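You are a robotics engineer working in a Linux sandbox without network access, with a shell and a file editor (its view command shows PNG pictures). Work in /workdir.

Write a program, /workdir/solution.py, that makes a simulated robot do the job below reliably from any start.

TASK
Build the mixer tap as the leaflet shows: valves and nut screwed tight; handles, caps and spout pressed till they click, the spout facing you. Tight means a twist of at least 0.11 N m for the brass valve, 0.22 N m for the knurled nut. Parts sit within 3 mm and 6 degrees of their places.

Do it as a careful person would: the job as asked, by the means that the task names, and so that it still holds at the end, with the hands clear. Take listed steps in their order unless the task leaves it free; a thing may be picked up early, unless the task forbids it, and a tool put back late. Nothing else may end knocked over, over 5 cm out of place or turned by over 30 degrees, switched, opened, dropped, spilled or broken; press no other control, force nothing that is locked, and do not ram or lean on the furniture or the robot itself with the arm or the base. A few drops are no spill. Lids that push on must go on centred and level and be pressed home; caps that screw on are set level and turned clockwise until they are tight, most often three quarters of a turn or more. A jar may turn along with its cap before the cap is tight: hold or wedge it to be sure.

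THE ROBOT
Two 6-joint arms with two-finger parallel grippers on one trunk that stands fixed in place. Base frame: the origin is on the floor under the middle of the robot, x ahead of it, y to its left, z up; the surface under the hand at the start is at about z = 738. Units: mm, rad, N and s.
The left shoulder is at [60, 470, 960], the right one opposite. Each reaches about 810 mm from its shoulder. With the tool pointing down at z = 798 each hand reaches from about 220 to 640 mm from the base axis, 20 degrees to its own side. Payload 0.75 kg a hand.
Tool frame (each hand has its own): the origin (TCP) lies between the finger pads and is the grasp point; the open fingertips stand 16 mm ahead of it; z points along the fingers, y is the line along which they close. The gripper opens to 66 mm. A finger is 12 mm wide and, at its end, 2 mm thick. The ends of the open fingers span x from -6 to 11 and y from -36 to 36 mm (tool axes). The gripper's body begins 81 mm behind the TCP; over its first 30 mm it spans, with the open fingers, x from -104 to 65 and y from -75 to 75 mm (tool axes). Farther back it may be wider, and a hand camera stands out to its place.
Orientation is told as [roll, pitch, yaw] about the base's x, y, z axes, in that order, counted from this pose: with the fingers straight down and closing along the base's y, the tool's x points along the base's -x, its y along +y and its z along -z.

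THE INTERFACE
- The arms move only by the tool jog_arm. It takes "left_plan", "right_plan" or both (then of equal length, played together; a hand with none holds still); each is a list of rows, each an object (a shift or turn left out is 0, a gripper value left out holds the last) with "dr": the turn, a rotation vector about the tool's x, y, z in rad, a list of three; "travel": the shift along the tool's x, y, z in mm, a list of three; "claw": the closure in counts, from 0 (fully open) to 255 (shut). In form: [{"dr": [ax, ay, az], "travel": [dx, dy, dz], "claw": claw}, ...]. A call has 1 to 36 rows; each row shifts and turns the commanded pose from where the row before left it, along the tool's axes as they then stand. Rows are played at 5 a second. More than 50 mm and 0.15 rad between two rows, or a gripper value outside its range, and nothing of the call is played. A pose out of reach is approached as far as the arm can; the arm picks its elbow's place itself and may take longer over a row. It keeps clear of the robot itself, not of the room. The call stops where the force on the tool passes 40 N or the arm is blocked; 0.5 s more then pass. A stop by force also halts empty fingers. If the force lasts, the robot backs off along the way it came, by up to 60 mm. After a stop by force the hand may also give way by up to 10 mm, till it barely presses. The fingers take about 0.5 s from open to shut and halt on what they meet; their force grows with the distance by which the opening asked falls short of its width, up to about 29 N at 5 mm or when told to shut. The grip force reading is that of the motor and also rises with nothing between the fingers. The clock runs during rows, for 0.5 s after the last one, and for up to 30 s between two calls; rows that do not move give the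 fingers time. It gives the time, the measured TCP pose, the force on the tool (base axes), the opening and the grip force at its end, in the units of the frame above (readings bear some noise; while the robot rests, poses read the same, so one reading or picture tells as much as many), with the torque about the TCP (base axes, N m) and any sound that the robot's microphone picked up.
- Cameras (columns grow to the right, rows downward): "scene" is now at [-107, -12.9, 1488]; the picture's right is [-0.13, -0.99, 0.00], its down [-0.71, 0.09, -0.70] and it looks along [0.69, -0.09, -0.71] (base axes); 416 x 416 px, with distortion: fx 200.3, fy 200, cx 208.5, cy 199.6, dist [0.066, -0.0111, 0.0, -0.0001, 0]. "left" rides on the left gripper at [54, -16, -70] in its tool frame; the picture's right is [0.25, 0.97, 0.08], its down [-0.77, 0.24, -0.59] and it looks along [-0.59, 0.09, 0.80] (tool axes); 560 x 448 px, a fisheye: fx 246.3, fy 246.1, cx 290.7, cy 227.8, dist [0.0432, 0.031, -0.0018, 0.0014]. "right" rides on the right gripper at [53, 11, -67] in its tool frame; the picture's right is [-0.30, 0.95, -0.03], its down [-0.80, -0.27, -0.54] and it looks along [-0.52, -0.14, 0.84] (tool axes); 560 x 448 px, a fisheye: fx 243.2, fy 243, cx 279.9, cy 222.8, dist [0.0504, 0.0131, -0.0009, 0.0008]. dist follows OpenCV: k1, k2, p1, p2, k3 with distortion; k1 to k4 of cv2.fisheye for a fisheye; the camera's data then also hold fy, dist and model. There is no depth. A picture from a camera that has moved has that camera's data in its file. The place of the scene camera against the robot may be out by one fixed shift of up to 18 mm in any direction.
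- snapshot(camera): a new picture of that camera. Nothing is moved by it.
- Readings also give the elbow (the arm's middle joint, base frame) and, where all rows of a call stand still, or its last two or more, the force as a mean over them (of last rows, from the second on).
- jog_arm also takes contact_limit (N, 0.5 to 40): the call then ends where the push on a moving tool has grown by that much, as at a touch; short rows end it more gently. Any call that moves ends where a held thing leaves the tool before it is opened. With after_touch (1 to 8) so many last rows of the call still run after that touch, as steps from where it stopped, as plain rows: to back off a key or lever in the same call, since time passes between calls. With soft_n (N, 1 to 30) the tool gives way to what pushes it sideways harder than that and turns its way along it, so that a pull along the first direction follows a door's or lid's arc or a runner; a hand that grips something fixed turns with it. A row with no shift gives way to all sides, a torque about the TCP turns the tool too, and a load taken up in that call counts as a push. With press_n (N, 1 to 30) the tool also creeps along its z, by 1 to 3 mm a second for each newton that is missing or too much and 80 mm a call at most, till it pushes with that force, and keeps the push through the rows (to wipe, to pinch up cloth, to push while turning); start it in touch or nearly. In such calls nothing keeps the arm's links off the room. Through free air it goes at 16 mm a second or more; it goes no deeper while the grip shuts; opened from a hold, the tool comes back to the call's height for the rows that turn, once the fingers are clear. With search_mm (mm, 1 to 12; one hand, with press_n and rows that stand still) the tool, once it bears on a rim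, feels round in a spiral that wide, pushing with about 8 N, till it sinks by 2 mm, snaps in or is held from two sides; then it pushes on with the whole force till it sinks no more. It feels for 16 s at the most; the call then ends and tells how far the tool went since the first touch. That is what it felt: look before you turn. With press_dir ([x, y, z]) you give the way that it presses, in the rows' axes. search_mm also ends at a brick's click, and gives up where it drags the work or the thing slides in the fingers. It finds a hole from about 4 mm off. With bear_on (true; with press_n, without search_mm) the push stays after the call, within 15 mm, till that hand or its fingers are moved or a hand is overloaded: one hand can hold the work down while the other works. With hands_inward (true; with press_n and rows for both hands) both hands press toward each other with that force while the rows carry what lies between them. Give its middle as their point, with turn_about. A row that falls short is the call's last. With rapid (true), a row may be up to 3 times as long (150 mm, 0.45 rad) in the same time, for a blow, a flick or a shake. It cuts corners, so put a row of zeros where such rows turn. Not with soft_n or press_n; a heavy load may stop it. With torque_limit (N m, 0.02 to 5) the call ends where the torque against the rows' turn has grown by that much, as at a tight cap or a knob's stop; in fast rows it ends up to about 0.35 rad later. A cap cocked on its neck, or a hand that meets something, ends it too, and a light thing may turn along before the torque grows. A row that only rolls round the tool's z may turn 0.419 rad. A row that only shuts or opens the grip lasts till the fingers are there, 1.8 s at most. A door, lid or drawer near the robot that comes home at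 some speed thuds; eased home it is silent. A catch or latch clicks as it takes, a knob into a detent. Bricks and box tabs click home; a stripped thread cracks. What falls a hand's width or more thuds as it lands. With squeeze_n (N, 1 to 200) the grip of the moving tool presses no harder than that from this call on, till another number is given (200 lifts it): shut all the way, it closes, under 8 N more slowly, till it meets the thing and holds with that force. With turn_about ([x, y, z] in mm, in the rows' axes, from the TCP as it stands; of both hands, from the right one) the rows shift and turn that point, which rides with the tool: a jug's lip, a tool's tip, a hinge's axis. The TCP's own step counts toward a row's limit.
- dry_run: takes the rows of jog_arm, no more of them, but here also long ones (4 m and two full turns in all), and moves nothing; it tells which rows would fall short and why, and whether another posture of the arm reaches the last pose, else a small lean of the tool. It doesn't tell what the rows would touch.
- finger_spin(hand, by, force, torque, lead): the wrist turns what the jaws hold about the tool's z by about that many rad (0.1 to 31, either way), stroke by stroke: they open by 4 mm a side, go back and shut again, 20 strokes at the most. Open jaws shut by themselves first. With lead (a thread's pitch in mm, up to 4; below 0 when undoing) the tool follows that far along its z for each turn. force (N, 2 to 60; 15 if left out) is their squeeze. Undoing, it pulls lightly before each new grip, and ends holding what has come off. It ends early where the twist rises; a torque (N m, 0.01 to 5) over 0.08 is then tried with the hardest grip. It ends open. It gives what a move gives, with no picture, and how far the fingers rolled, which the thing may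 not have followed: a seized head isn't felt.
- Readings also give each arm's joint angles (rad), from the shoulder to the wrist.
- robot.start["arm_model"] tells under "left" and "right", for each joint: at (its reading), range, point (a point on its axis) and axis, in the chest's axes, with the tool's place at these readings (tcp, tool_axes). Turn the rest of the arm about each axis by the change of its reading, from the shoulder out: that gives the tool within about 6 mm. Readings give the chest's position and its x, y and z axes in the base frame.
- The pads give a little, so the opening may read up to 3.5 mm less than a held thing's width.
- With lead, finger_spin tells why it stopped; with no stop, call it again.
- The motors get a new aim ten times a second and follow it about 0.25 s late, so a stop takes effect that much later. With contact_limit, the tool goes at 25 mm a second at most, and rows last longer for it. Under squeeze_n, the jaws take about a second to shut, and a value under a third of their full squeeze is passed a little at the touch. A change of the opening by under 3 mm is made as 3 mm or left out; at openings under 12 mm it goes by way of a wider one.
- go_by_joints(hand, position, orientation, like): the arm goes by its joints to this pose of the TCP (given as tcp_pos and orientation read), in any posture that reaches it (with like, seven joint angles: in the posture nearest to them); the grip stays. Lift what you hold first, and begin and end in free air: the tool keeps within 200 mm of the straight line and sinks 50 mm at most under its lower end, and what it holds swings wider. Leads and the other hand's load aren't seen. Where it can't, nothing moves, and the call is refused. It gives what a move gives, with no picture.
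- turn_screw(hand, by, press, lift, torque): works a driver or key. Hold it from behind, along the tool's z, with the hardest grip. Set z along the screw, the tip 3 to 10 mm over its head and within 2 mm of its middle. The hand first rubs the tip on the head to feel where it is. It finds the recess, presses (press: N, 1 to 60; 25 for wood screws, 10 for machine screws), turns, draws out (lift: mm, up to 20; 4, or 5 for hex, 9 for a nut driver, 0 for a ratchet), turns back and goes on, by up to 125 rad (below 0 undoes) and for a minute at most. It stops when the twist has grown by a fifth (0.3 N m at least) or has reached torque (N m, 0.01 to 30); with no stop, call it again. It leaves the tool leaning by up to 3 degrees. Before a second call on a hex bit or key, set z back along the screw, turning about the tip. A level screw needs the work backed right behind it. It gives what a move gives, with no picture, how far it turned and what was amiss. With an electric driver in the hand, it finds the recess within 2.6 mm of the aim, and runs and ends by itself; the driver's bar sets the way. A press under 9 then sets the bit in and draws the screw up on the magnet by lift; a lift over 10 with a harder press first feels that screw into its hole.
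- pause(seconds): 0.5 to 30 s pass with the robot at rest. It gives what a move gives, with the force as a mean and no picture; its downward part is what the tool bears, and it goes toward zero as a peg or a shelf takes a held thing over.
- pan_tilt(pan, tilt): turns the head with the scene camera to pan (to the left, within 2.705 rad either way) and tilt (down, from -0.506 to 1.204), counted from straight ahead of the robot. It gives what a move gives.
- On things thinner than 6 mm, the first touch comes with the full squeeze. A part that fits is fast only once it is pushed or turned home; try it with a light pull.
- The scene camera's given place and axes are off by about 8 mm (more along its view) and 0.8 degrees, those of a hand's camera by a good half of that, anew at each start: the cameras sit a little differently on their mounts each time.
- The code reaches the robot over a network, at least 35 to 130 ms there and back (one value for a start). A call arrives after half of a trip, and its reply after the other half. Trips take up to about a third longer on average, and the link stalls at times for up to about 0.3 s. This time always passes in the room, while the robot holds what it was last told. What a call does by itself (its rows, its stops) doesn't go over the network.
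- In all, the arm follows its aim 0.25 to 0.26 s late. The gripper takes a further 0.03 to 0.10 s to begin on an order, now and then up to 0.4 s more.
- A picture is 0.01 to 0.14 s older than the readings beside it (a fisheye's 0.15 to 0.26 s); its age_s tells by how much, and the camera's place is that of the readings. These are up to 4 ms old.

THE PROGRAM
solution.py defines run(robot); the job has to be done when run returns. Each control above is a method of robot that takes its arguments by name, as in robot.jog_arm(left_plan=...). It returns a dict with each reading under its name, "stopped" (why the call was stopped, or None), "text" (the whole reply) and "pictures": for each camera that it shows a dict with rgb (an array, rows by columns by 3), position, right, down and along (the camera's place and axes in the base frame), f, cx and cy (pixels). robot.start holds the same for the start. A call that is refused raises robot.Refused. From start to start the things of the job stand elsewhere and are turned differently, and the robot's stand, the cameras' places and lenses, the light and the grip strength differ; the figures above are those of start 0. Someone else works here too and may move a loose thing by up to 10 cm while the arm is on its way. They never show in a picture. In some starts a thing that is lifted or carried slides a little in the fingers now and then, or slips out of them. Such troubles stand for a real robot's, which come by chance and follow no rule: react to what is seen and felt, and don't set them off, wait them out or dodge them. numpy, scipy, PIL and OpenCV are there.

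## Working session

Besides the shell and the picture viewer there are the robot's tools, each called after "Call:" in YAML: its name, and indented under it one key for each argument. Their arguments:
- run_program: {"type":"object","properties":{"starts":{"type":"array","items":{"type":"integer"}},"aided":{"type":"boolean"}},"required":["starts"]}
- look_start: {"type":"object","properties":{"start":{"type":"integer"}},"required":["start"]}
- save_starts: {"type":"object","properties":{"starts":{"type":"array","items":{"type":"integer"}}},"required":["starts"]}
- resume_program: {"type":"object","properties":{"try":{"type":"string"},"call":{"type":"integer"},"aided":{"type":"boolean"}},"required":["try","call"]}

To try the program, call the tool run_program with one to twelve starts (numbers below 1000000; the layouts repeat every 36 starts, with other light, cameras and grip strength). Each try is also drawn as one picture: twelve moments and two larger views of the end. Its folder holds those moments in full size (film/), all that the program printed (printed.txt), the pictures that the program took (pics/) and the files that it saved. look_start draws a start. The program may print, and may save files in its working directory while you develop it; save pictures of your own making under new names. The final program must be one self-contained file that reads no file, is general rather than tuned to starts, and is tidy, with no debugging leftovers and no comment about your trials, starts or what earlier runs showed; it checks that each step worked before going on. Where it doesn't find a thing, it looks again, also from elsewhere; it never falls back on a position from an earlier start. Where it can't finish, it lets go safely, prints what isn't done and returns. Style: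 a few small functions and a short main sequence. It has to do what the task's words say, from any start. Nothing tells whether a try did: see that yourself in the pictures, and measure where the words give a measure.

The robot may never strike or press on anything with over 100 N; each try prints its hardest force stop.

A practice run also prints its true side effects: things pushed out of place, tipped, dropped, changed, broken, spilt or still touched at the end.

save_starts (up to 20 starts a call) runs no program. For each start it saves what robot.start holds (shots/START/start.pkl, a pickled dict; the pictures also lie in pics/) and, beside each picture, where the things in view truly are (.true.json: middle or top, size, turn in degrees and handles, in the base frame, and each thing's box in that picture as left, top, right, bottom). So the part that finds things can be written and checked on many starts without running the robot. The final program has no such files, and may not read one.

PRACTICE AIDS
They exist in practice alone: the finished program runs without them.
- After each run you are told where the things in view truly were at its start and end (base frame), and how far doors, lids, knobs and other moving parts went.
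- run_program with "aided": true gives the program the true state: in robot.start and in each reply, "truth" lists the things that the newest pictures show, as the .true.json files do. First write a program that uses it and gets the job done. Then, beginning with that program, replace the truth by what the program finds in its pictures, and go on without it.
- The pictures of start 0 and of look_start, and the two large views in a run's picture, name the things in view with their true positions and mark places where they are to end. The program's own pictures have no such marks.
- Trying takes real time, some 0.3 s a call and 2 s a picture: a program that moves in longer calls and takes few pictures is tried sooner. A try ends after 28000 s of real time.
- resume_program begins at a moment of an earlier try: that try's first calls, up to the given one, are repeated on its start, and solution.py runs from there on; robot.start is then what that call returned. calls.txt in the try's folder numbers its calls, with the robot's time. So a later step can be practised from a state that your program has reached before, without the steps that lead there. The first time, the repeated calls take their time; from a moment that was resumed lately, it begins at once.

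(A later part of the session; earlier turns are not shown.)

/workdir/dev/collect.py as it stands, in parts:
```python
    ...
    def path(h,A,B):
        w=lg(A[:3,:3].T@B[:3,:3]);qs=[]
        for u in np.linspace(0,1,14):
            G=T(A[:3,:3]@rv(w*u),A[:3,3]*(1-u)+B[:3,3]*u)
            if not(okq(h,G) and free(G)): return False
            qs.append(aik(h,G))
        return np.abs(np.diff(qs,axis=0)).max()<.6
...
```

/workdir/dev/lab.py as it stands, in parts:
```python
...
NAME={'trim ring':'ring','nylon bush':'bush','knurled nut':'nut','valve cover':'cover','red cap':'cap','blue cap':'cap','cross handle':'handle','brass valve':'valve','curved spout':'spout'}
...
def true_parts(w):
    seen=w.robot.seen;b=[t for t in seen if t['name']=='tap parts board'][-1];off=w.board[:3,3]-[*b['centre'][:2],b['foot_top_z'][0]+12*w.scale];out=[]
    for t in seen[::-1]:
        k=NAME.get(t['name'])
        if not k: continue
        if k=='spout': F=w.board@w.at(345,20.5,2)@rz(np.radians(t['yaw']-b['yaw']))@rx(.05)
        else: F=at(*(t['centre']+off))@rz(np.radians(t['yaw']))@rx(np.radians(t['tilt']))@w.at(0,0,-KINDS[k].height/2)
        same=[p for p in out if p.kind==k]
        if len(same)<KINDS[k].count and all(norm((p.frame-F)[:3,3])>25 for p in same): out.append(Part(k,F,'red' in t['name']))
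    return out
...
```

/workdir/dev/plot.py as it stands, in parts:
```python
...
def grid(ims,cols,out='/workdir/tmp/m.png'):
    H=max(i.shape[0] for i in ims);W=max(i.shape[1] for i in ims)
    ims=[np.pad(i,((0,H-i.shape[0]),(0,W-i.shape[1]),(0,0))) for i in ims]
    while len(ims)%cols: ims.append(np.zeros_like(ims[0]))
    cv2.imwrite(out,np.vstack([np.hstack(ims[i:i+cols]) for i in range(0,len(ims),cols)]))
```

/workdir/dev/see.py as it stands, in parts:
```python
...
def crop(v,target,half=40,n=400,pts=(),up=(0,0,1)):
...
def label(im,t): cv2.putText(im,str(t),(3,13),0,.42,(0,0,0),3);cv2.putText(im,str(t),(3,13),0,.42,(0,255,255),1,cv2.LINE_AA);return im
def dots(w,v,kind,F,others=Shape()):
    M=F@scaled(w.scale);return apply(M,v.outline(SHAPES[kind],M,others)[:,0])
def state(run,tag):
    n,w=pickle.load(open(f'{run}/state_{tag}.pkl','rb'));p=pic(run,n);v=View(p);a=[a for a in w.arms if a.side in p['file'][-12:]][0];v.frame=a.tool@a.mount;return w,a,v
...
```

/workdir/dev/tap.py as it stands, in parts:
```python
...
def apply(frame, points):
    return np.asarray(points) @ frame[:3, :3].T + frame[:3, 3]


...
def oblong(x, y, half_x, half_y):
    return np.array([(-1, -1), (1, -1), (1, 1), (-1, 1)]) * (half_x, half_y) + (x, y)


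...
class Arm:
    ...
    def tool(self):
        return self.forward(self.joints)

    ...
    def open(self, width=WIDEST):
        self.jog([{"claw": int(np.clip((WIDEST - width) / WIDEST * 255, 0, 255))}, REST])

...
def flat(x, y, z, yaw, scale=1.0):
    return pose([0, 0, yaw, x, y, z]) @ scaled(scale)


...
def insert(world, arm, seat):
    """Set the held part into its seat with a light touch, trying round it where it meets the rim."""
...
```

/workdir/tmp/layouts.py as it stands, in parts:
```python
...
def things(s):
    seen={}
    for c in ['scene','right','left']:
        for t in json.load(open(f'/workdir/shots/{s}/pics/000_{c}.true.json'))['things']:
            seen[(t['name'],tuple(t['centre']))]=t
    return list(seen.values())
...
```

View /workdir/runs/028_start32/film.png

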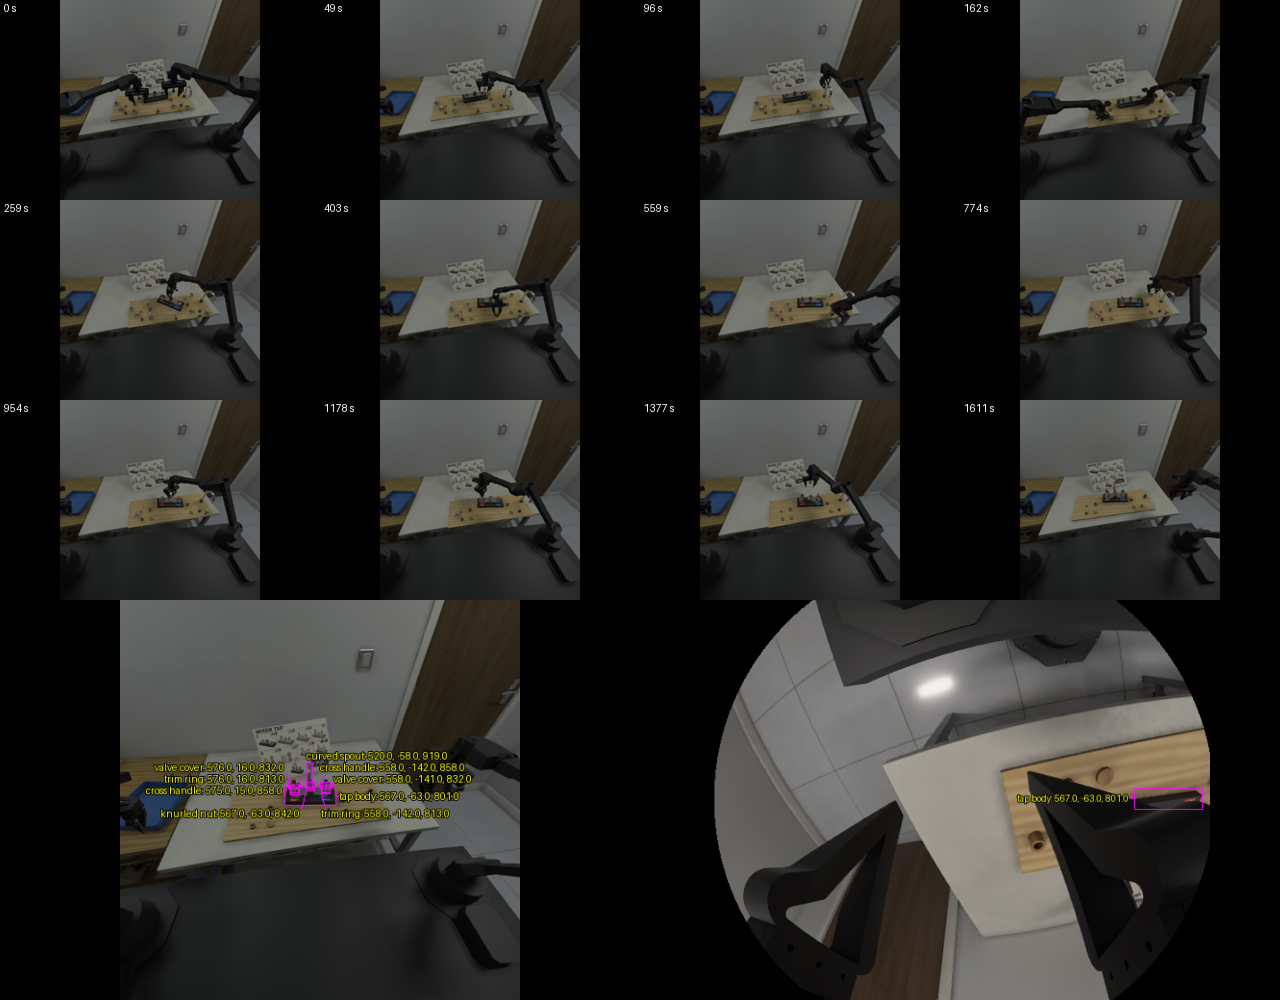

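```bash
cd /workdir && cat > dev/lg.sh <<'E'
#!/bin/sh
# lg run from to
awk -v a=$2 -v b=$3 '{n=substr($1,2)+0; if(n>=a&&n<=b) print}' /workdir/runs/$1/out.txt | sed 's/   */ /g' | cut -c1-${4:-170}
E
chmod +x dev/lg.sh; dev/lg.sh 028_start28 54 118;  dev/lg.sh 028_start28 220 290; dev/lg.sh 028_start28 528 542; dev/lg.sh 028_start28 894 960; echo; dev/lg.sh 028_start32 54 74;  dev/lg.sh 028_start32 761 830
```

```text
[54] survey 18 [66. 73. 73. 65. 71. 69. 67. 69. 75. 72. 65. 70. 67. 62. 63. 54. 67. 75.] [ 396. -140.2 742.7 -1.6 0.9 423.9 -179.3 0.5]
[54] == body t 73.9
[54] turn -119.75 from [39.5 27.3] to [ 10. -30.] [ 366.2 -150.6] []
[60] shut 50.8 32.8 [-2. -0.4 4.6]
[61] pull -12 [ 0. -0.3 -26.1] -0.01 50.8 [-0.5 -0. ] 787.79
[62] pull -12 [ 15.7 4.7 -16.8] 0.2 50.8 [ 8.8 -5.1] 785.12
[63] pull -12 [ 12. 3.3 -16.7] -0.15 51.1 [ 9.1 -6.5] 785.42
[64] pull -12 [ 13.2 4.5 -17. ] 0.02 50.8 [ 7.7 -5.8] 785.35
[65] pull -12 [ 12.9 5.1 -16.8] 0.31 50.8 [ 8.4 -5.2] 785.65
[66] pull -12 [ 6.8 5.6 -15.7] 0.86 52.1 [1.1 0.3] 785.76
[67] pull -12 [ 2.6 5.6 -18.3] 0.82 54.6 [-1.1 1.4] 787.35
[68] pull -12 [ 3.3 4.4 -17.9] 0.78 56.1 [-1.2 0.8] 789.33
[68] relax from [ 3.3 4.4 -17.9] 0.78 56.1
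[74] locate failed 0.56 [(101, 0.2), (357, 0.66)]
[74] !! the board is not where it was; trying again
[118] survey 18 [64. 80. 74. 72. 71. 71. 68. 72. 77. 71. 68. 71. 63. 64. 68. 54. 70. 73.] [ 358.5 -118.7 741.6 -1.6 0.9 361.8 -147.8 -0.3]
[118] == body t 177.8
[118] slide by [17.3 -1.8] to [ 375.8 -120.5]
[220] refit 0.66 ring [79.8 -0.2 51.9] y15 t0.8 T[79.3 -1.1 50.7] y15 t0
[220] level 1.48 False
[220] == valve -80 t 365.5
[220] pick left cost 10.44 leans 40 50 valve [-265.9 -11.1 11.3] y56 t90.0 T[-243.1 -26.4 0. ] y56 t90
[224] refit 0.55 valve [-265.4 -10.6 11.1] y56 t89.7 T[-243.1 -26.4 0. ] y56 t90
[226] refit 0.51 valve [-265. -11.1 11.1] y56 t89.6 T[-243.1 -26.4 0. ] y56 t90
[229] shut 22.6 33.6 [-0.8 0.8 3. ]
[230] got -1.37 [-0. -0.4 0. 0.1 0. -0.1]
[232] hold 0.54 0.75 [-10.6 -0.1 22.9] valve [-79.7 0.6 99.6] y60 t0.5 T[-80.3 0. 99.3] y59 t1
[234] hold 0.59 0.69 [-16.6 0.2 20.4] valve [-86.7 2.8 62.3] y60 t10.4 T[-81.4 0. 65.5] y59 t1
[239] lower 0.09 of 3.4 [-1.4 2.2 7.4] valve [-79.5 0.7 57.5] y60 t0.4 T[-79.3 0. 60.2] y60 t10
[243] refit 0.23 valve [-80.4 0.6 53.6] y60 t0.9 T[-161.7 14.8 0. ] y99 t90
[243] !! the valve is not in its seat; trying again
[286] survey 18 [77. 78. 77. 70. 69. 74. 67. 69. 75. 73. 67. 68. 69. 64. 67. 56. 64. 63.] [ 371.3 -121.1 741.7 -1.6 0.9 347.2 -136.5 -1.6]
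[286] == valve -80 t 476.5
[286] pick right cost 9.4 leans 50 40 valve [315.7 129.8 11.3] y118 t90.0 T[340.3 138.5 0. ] y117 t90
[289] refit 0.48 valve [315. 128.4 10.8] y118 t89.3 T[340.3 138.5 0. ] y117 t90
[528] refit 0.5 cover [79.1 0.2 59. ] y150 t1.6 T[80.3 1.1 59.2] y150 t0
[528] level -0.52 False
[528] == bush 0 t 987.3
[528] relay to [-238.1 125. 12.3] y-150 t80.8 cpu 5.12
[528] pick left cost 16.05 leans 50 51 bush [-473.1 116.8 14.5] y127 tnan T[-471.4 121.5 -12.7] y126 t180
[532] refit 0.65 bush [-472.3 116.6 15.2] y127 t179.8 T[-471.4 121.5 -12.7] y126 t180
[537] refit 0.61 bush [-473.3 117.3 15.3] y127 t179.9 T[-471.4 121.5 -12.7] y126 t180
[542] shut 25.4 33.3 [7.2 0.4 0.7]
[542] !! the fingers missed the bush; trying again
[894] refit 0.81 cap [ 79.1 -0.5 112. ] y-45 t0.2 T[ 80.3 0. 108.9] y-36 t0
[894] level 3.15 True
[894] == spout 0 t 1734.5
[894] pick right cost 2.94 leans 7 10 spout [327.9 53.9 2. ] y3 t2.9 T[332.9 1.1 -3.2] y5 t3
[897] refit 0.55 spout [329.9 54.2 2. ] y7 t2.5 T[332.9 1.1 -3.2] y5 t3
[899] refit 0.53 spout [330.3 55.5 1.8] y6 t2.8 T[332.9 1.1 -3.2] y5 t3
[902] shut 16.7 33.2 [2. 0.5 3.8]
[903] got -0.48 [ 0.1 -0.5 -0. -0. 0. 0. ]
[906] hold 0.55 0.68 [ 16.9 -1.6 123.7] spout [ -0.7 -3.6 133.2] y-1 t2.7 T[ 0. -45.4 134.2] y1 t1
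[908] hold 0.54 0.68 [ 17.1 -1.6 123.8] spout [ 1.1 1.6 101. ] y-1 t0.5 T[ 2.1 -45.4 96.2] y2 t3
[912] lower 23.14 of 25.01 [-3.5 -4.1 4.6] spout [-0.1 0.1 94. ] y0 t0.4 T[ 3.2 -46.5 89.8] y3 t3
[915] hold 0.54 0.68 [ 17.9 -1.2 124.1] spout [ 1.1 0.1 100.2] y-1 t1.3 T[ 3.2 -46.5 97.2] y3 t3
[920] lower 22.94 of 25.01 [-4.5 -5.1 4.2] spout [-1. 0.1 93.8] y0 t0.3 T[ 2.1 -45.4 93. ] y4 t2
[923] hold 0.57 0.69 [ 18.7 -1.2 123.9] spout [ 0.1 1.1 101. ] y-0 t1.8 T[ 3.2 -45.4 99.3] y4 t2
[928] lower 23.05 of 25.01 [-0.8 -1.4 15.3] spout [ 0.7 0.4 93.9] y-0 t0.1 T[ 3.2 -43.3 96.2] y4 t0
[931] hold 0.57 0.69 [ 16.8 -1.2 123.8] spout [ -0.6 -1.5 102.3] y-0 t1.1 T[ 2.1 -42.3 103.6] y5 t0
[935] lower 23.18 of 25.01 [-4.5 -5.6 6.9] spout [-1.1 1.5 94.1] y-0 t0.3 T[ 2.1 -41.2 94.1] y5 t1
[938] hold 0.57 0.69 [ 19.2 -1.1 123.2] spout [ -0.6 1.6 102.6] y0 t1.7 T[ 3.2 -44.4 101.5] y5 t1
[946] >> jog_arm heard: snap
[946] lower -2.76 of 25.01 [ 0.9 1.6 14.8] spout [ 1.4 -3.1 66.6] y0 t0.1 T[ 4.2 -46.5 68.7] y5 t0
[947] hold 0.52 0.69 [ 17. -1.3 122.6] spout [ 2.1 -5.4 67.8] y-1 t1.0 T[ 4.2 -46.5 68.7] y5 t0
[947] push True [ 0.9 1.6 14.8] spout [ 2.1 -5.4 67.8] y-1 t1.0 T[ 4.2 -46.5 68.7] y5 t0
[951] refit 0.52 spout [-0. -1.2 64.9] y6 t0.8 T[ 4.2 -46.5 68.7] y5 t0
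[951] level -3.56 True
[951] slide by [ 26.2 -19.7] to [ 396. -140.2]

[54] survey 18 [57. 62. 63. 61. 60. 66. 65. 65. 57. 72. 72. 76. 72. 76. 74. 73. 74. 70.] [520.8 -47.5 757.6 -1.5 1. 581. -71.7 1.7]
[57] refit 0.62 spout [-317.2 64.2 2. ] y175 t2.1 T[-311.1 114.6 -3. ] y-185 t3
[59] refit 0.65 spout [-317.4 64.5 2. ] y176 t2.1 T[-311.1 114.6 -3. ] y-185 t3
[66] shut 17.8 28.2 [8.7 2.4 0.7]
[67] >> jog_arm stopped in row 11 (right hand): the held thing left the tool
[73] == body t 115.3
[73] slide by [ -95.4 -152.7] to [ 425.3 -200.4]
[761] refit 0.75 cap [ 78.9 0.3 110.3] y-45 t0.7 T[ 80.1 0.9 108.2] y-45 t0
[761] level 1.53 True
[761] == spout 0 t 1418.0
[761] pick right cost 2.94 leans 7 10 spout [325.9 21.3 2. ] y-2 t2.9 T[323.5 -29.6 -4. ] y-2 t3
[764] refit 0.65 spout [328.1 19.1 2.4] y-3 t2.4 T[323.5 -29.6 -4. ] y-2 t3
[766] refit 0.64 spout [329.1 19.3 2.4] y-3 t2.5 T[323.5 -29.6 -4. ] y-2 t3
[769] shut 17.8 28.1 [ 2.4 -0.2 3.4]
[770] got -0.51 [ 0.5 0.4 0.9 -0.2 -0.1 -0.4]
[772] hold 0.55 0.74 [ 20.4 -1.7 127.6] spout [ -5.4 0. 126.1] y1 t1.5 T[ -2.2 -44.9 124.4] y1 t2
[774] hold 0.52 0.73 [ 21.1 -0.9 127.2] spout [ 1.7 -0.5 101.1] y0 t1.0 T[ 1.1 -47.6 98.1] y0 t4
[779] lower 23.94 of 26.22 [-6.8 -3. 3.4] spout [-0.2 -1.3 93.7] y-0 t0.3 T[ 1.1 -47.6 92.1] y0 t3
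[782] hold 0.52 0.73 [ 20.5 -0.6 126.9] spout [ 0.1 -2.3 99.9] y0 t0.2 T[ 1.1 -47.6 98.1] y0 t3
[786] lower 23.79 of 26.22 [-5.7 -2.2 5.3] spout [-1. -1.8 93.5] y-0 t0.2 T[ 0. -46.7 90. ] y-1 t3
[789] hold 0.55 0.75 [ 22.2 0. 126.8] spout [ 2.4 2.7 100.8] y0 t0.5 T[ 1.8 -43.5 97.1] y0 t4
[794] lower 23.11 of 26.22 [-7.8 -2.7 3.5] spout [ 0.2 -2.3 92.9] y-0 t0.3 T[ 0.1 -47.7 90. ] y-1 t4
[797] hold 0.58 0.74 [ 23.4 -0.2 126.7] spout [ -1.6 2. 102.4] y0 t0.6 T[ -1.2 -44.8 98.1] y0 t4
[803] lower 22.15 of 26.22 [-3.5 -1.3 8.4] spout [-1. -0.7 91.9] y-0 t0.3 T[ -1. -46.8 89. ] y0 t4
[806] hold 0.58 0.74 [ 30.8 0.3 124.4] spout [ 4. 6.1 102.4] y-0 t3.9 T[ 1. -46.6 97.1] y0 t4
[815] lower -2.55 of 26.22 [3. 0.5 5.2] spout [-0.4 -2.6 66.9] y0 t0.2 T[ -0.8 -48.8 67.8] y0 t1
[816] hold 0.52 0.76 [ 33.2 -0.2 123.1] spout [ 0. 0.3 67.8] y-0 t1.2 T[ -0.8 -48.8 67.8] y0 t1
[819] >> jog_arm heard: snap
[819] push True [ 8.2 3.3 15.2] spout [ 0.2 2.7 66.4] y-0 t1.5 T[ 0.1 -47.7 68.8] y0 t0
[823] refit 0.53 spout [-0.1 1.2 68.6] y1 t0.9 T[ 0. -46.7 68.8] y0 t0
[823] level 0.07 True
[823] slide by [ 81.7 147.6] to [520.8 -47.5]
[824] winding 76
```

```bash
cd /workdir && export OMP_NUM_THREADS=1 OPENBLAS_NUM_THREADS=1 && cat > tmp/v.py <<'E'
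import sys;sys.path.insert(0,'/workdir/dev')
from see import *
ims=[]
for run,tag,kind in (('028_start28',232,'valve'),('028_start28',234,'valve'),('028_start28',906,'spout'),('028_start32',774,'spout')):
    w,a,v=state('/workdir/runs/'+run,tag);F=a.tool@a.hold
    c=apply(F,(0,0,25) if kind=='valve' else (0,0,35));h=35
    ims+=[label(crop(v,c,h,320,up=-v.frame[:3,1]),tag),crop(v,c,h,320,[dots(w,v,kind,F)],up=-v.frame[:3,1])]
for run,tag,kind in (('028_start28',906,'spout'),('028_start32',774,'spout')):
    w,a,v=state('/workdir/runs/'+run,tag);F=a.tool@a.hold;c=apply(F,(0,-10,130));h=90
    ims+=[label(crop(v,c,h,320,up=-v.frame[:3,1]),tag),crop(v,c,h,320,[dots(w,v,kind,F)],up=-v.frame[:3,1])]
grid(ims,4)
E
python tmp/v.py
```

```text
(no output)
```

View /workdir/tmp/m.png

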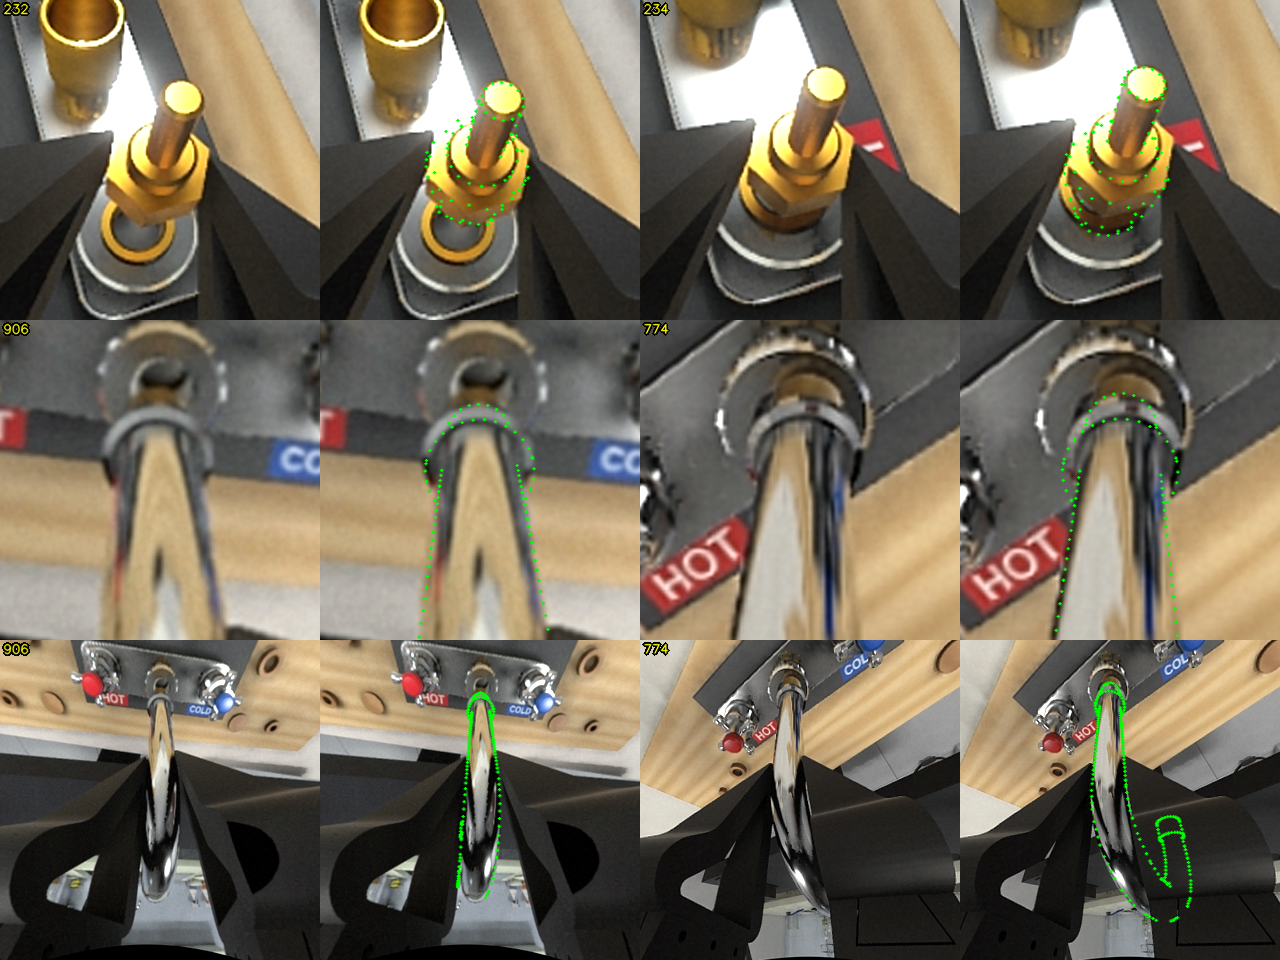

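```bash
cd /workdir && for r in 028_start16 028_start32; do grep -E "pull|carried|slid |turn " runs/$r/out.txt | sed 's/   */ /g' | cut -c1-150; done; dev/lg.sh 028_start28 140 172 150 | grep -E "pull|carried|slid |turn "; dev/lg.sh 028_start16 443 447
```

```text
[101] slid [ 402.3 -140. ] 179.53 [ 421. -158.9] -96.07 [([392.0, -144.0], 179.0, 0), ([412.0, -162.0], -96.0, 0)]
[101] turn 90.26 from [-16.9 -20.6] to [ 10. -60.] [ 360.2 -162.5] ['nut', 'cover']
[119] turn 90.2 from [-17.5 -21.9] to [ 10. -60.] [ 360.4 -162.9] ['cover']
[137] turn 89.98 from [-17. -19.2] to [ 10. -60.] [ 360. -162.8] []
[144] pull -12 [ 3.4 3.6 -24.2] -0.06 52.4 [-0.6 -0.1] 789.33
[145] pull -12 [ 15.7 13.6 -17.2] 0.02 52.4 [4.8 1.7] 789.39
[146] pull -12 [ 15. 12.6 -18.2] 0.22 52.4 [4.5 2.5] 790.19
[147] pull -12 [ 12.9 10.3 -20.4] 0.23 52.4 [5. 1.5] 790.85
[148] pull -12 [ 12.3 10.2 -20.5] -0.13 52.4 [5.5 0.1] 791.47
[149] pull -12 [ 7.2 5.9 -21. ] -0.56 53.2 [ 1.8 -0. ] 792.24
[150] pull -12 [ 2.3 1.1 -24.2] -0.3 53.3 [-1. -1.8] 792.75
[151] pull -12 [ -0.6 -0.7 -24.9] -0.28 52.7 [-1. -1.6] 794.88
[152] pull -12 [ 1.8 -0.7 -23.7] -0.37 52.6 [-1. -2.] 795.76
[153] pull -12 [ 0.6 -0.2 -20.4] -0.78 52.6 [-0.9 -1.8] 796.76
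[154] pull -12 [ -1.3 -0.4 -21.5] -0.58 54.1 [-0.8 -2.1] 798.54
[155] pull -12 [ 1.8 0.2 -18.1] -0.76 56.4 [ 0.1 -1.8] 800.87
[156] pull -12 [ 4.2 1.3 -17.4] -0.83 57.2 [ 0.3 -2.4] 802.66
[162] carried [ 363.1 -166.4] -94.89 [ 409.5 -162.9] -94.54 [([351.0, -170.0], -95.0, 0), ([395.0, -166.0], -94.0, 0)]
[103] slid [ 490.2 -217.9] 96.45 [ 430.2 -194.6] -88.55 [([490.0, -210.0], 97.0, 0), ([431.0, -188.0], -88.0, 0)]
[103] turn 137.51 from [24.8 59.4] to [20. 60.] [ 490.6 -213. ] ['cover']
[123] turn 137.51 from [23.1 59.6] to [20. 50.] [ 481.1 -213.4] []
[130] pull -12 [ -3.8 -2.5 -29.4] -0.02 53.2 [-1.4 0.4] 803.63
[131] pull -12 [ -4.3 -2.6 -27.3] 0.0 53.2 [-0.5 1.3] 803.55
[132] pull -12 [ -3.4 -1.8 -26.3] -0.04 53.2 [-1.2 0.3] 805.52
[133] pull -12 [ -5.5 -2.4 -26.1] -0.05 53.2 [-1.5 -0.2] 805.88
[134] pull -12 [ -5.1 -2.2 -25.9] -0.03 53.2 [-0.9 -0.6] 807.57
[135] pull -12 [ -4.7 -3.1 -26.8] -0.04 53.2 [-1.9 -1.3] 808.48
[136] pull -12 [ -2.6 -1.6 -27. ] -0.06 53.2 [ 0.2 -1.2] 810.62
[137] pull -12 [ 6.1 3.7 -27.3] -0.01 53.2 [-1. -0.4] 810.46
[138] pull -12 [ 6.1 3.1 -27.9] -0.04 53.2 [-0.4 -1. ] 807.97
[139] pull -12 [ 7.5 4.7 -27.3] -0.01 53.2 [-0.7 -1.1] 804.9
[140] pull -12 [ 11.4 4.2 -22.9] -0.1 53.2 [ 0.9 -1.6] 802.2
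[141] pull -12 [ 14.8 5.1 -10.5] 0.07 53.2 [ 4.5 -2.6] 802.09
[142] pull -12 [ 12.7 1.6 -14.6] 0.18 53.2 [ 6.5 -3.4] 802.25
[143] pull -12 [ 21.2 6.8 -14.1] 0.28 53.2 [ 8.5 -4. ] 802.37
[149] carried [ 484.6 -219.8] -126.45 [ 429.1 -194.6] -88.23 [([485.0, -210.0], -126.0, 0), ([432.0, -188.0], -88.0, 0)]
[149] turn 36.5 from [26.9 54.6] to [20. 50.] [ 479.7 -213. ] []
[156] pull -12 [ -3. -2.3 -28.1] -0.02 53.2 [-1.2 -0.6] 802.07
[157] pull -12 [ 1.1 0.9 -27.9] -0.04 53.2 [-0.3 -1.8] 802.08
[158] pull -12 [ 0.8 -0.1 -27.7] -0.05 53.2 [-0.6 -2.6] 803.15
[159] pull -12 [ 1.2 -0.6 -28.5] -0.05 53.2 [-0.8 -3.3] 803.26
[160] pull -12 [ -1.2 -1.3 -27.9] -0.08 53.2 [-1.4 -2.4] 803.47
[161] pull -12 [ 1.2 -0.1 -28. ] -0.04 53.2 [-1.2 -2.7] 804.69
[162] pull -12 [ -2.9 -1.6 -29. ] -0.06 53.2 [-0.5 -1.9] 805.18
[163] pull -12 [ 0.2 0.4 -27.7] -0.08 53.2 [-0.9 -2. ] 803.48
[164] pull -12 [ 5. 3. -22.8] -0.2 53.2 [-0.3 -1.6] 803.57
[165] pull -12 [ 5.5 3. -13.4] -0.8 53.2 [ 0.8 -2.1] 803.65
[166] pull -12 [ 9.2 6.9 -12.6] -1.28 54.6 [ 1.4 -1.8] 804.16
[167] pull -12 [ 8.8 4.7 -13.6] -1.53 57.4 [ 2.4 -1. ] 804.72
[168] pull -12 [ 12. 8. -11.7] -1.52 59.8 [ 2.8 -0.1] 805.52
[174] carried [ 480.7 -211.4] -96.87 [ 429.6 -194.7] -88.62 [([482.0, -205.0], -96.0, 0), ([432.0, -188.0], -88.0, 0)]
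[853] slid [570.3 -70.5] -97.16 [518.9 -54.2] -88.76 [([567.0, -63.0], -96.0, 0), ([517.0, -46.0], -88.0, 0)]
[145] slid [ 374.4 -151.4] -18.14 [ 371.1 -122.1] -89.05 [([377.0, -151.0], -18.0, 0), ([375.0, -121.0], -89.0, 0)]
[145] turn -71.66 from [29.4 2.8] to [ 10. -20.] [ 351.3 -132.4] []
[153] pull -12 [ 0.2 -1.2 -26.1] 0.05 50.8 [-1.6 -0.7] 785.25
[154] pull -12 [ 6.7 0.4 -18.1] 0.18 50.8 [ 2.4 -4.2] 785.23
[155] pull -12 [ 2.7 2.5 -25. ] 0.07 50.8 [-1.8 -1.5] 785.8
[156] pull -12 [ 2.6 3.9 -26. ] 0.02 50.8 [-0.6 -1.7] 785.76
[157] pull -12 [ 3.5 3.9 -26.5] 0.05 50.8 [-0.9 -1.4] 785.49
[158] pull -12 [ 1.2 1.7 -24.1] 0.02 50.8 [-2. -2.7] 785.68
[159] pull -12 [ -2.2 -1.8 -24.1] -0.02 50.8 [-1. -1.] 787.67
[160] pull -12 [ 2.6 2.3 -24.1] -0.01 50.8 [-0.9 -1.7] 787.86
[161] pull -12 [ -0.7 -0.7 -25.6] 0.02 50.8 [-2.3 -1.9] 788.0
[162] pull -12 [ -1.6 -1.3 -24.8] 0.02 50.8 [-0.3 -2. ] 788.96
[163] pull -12 [ -1.7 -1.3 -25.4] 0.08 50.8 [-2.4 -2.5] 789.21
[164] pull -12 [ -2.3 -1.6 -25.4] 0.03 50.8 [-0.4 -1.6] 790.69
[165] pull -12 [ 4.8 4.8 -26.5] -0.01 50.8 [-0.6 -1.5] 790.37
[166] pull -12 [ 4.6 5. -25.3] 0.05 50.8 [-1.2 -1.7] 790.27
[172] carried [ 347. -134.4] -90.49 [ 372.8 -120.3] -89.05 [([351.0, -136.0], -90.0, 0), ([375.0, -121.0], -89.0, 0)]
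[443] refit 0.61 cover [79.5 0. 58.6] y-74 t1.6 T[80.3 1.9 59.6] y-76 t0
[443] level -0.89 False
[443] == bush 0 t 888.3
[443] pick left cost 9.57 leans 30 50 bush [-479.6 168.8 1.1] y58 t80.0 T[-471.8 157.8 -19.5] y59 t80
[447] refit 0.17 bush [-484.3 168.3 0.9] y60 t80.1 T[-471.8 157.8 -19.5] y59 t80
[447] !! the bush is not where it was; trying again
```

```bash
cd /workdir && export OMP_NUM_THREADS=1 OPENBLAS_NUM_THREADS=1 && cat > tmp/v.py <<'E'
import sys;sys.path[:0]=['/workdir/dev','/workdir/tmp']
from see import *
from lab import NAME
from layouts import things
def rep(tag,T):
    b=[t for t in T if t['name']=='tap parts board'][0];B=inv(flat(*b['centre'][:2],b['foot_top_z'][0],np.radians(b['yaw'])));done=set()
    for t in T:
        if t['name'] not in NAME and not t['name'].startswith('tap') and t['name'] not in done:
            done.add(t['name']);c=apply(B@flat(*t['centre'],np.radians(t['yaw'])),np.c_[oblong(0,0,t['size'][0]/2,t['size'][1]/2),np.zeros(4)])
            print(tag,t['name'],t['size'],apply(B,t['centre']).round(),'x',c[:,0].min().round(),c[:,0].max().round(),'y',c[:,1].min().round(),c[:,1].max().round(),'gap',(np.abs(c[:,0]).min()-b['size'][0]/2).round())
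for k in range(36): rep(k,things(k))
for f in sorted(glob.glob('runs/*/state_survey54.pkl')): rep(f[5:16],pickle.load(open(f,'rb'))[4])
E
python tmp/v.py
```

```text
021_start14 blue tray [211.0, 255.0, 42.0] [-798.   88.   20.] x -955.0 -641.0 y -76.0 252.0 gap 268.0
021_start23 blue tray [213.0, 274.0, 37.0] [-791.  143.   18.] x -935.0 -647.0 y -21.0 306.0 gap 269.0
026_start21 blue tray [207.0, 278.0, 41.0] [-774.   72.   21.] x -925.0 -623.0 y -97.0 242.0 gap 238.0
026_start25 blue tray [218.0, 257.0, 41.0] [-802.   54.   20.] x -945.0 -659.0 y -102.0 210.0 gap 272.0
028_start16 blue tray [208.0, 272.0, 42.0] [-769.   49.   21.] x -887.0 -652.0 y -97.0 195.0 gap 272.0
028_start28 blue tray [221.0, 282.0, 38.0] [-779.  125.   19.] x -956.0 -602.0 y -54.0 303.0 gap 233.0
028_start32 blue tray [233.0, 282.0, 43.0] [-740.  114.   21.] x -882.0 -599.0 y -47.0 275.0 gap 214.0
028_start9/ blue tray [200.0, 292.0, 39.0] [-745.   96.   19.] x -873.0 -617.0 y -67.0 260.0 gap 255.0
```

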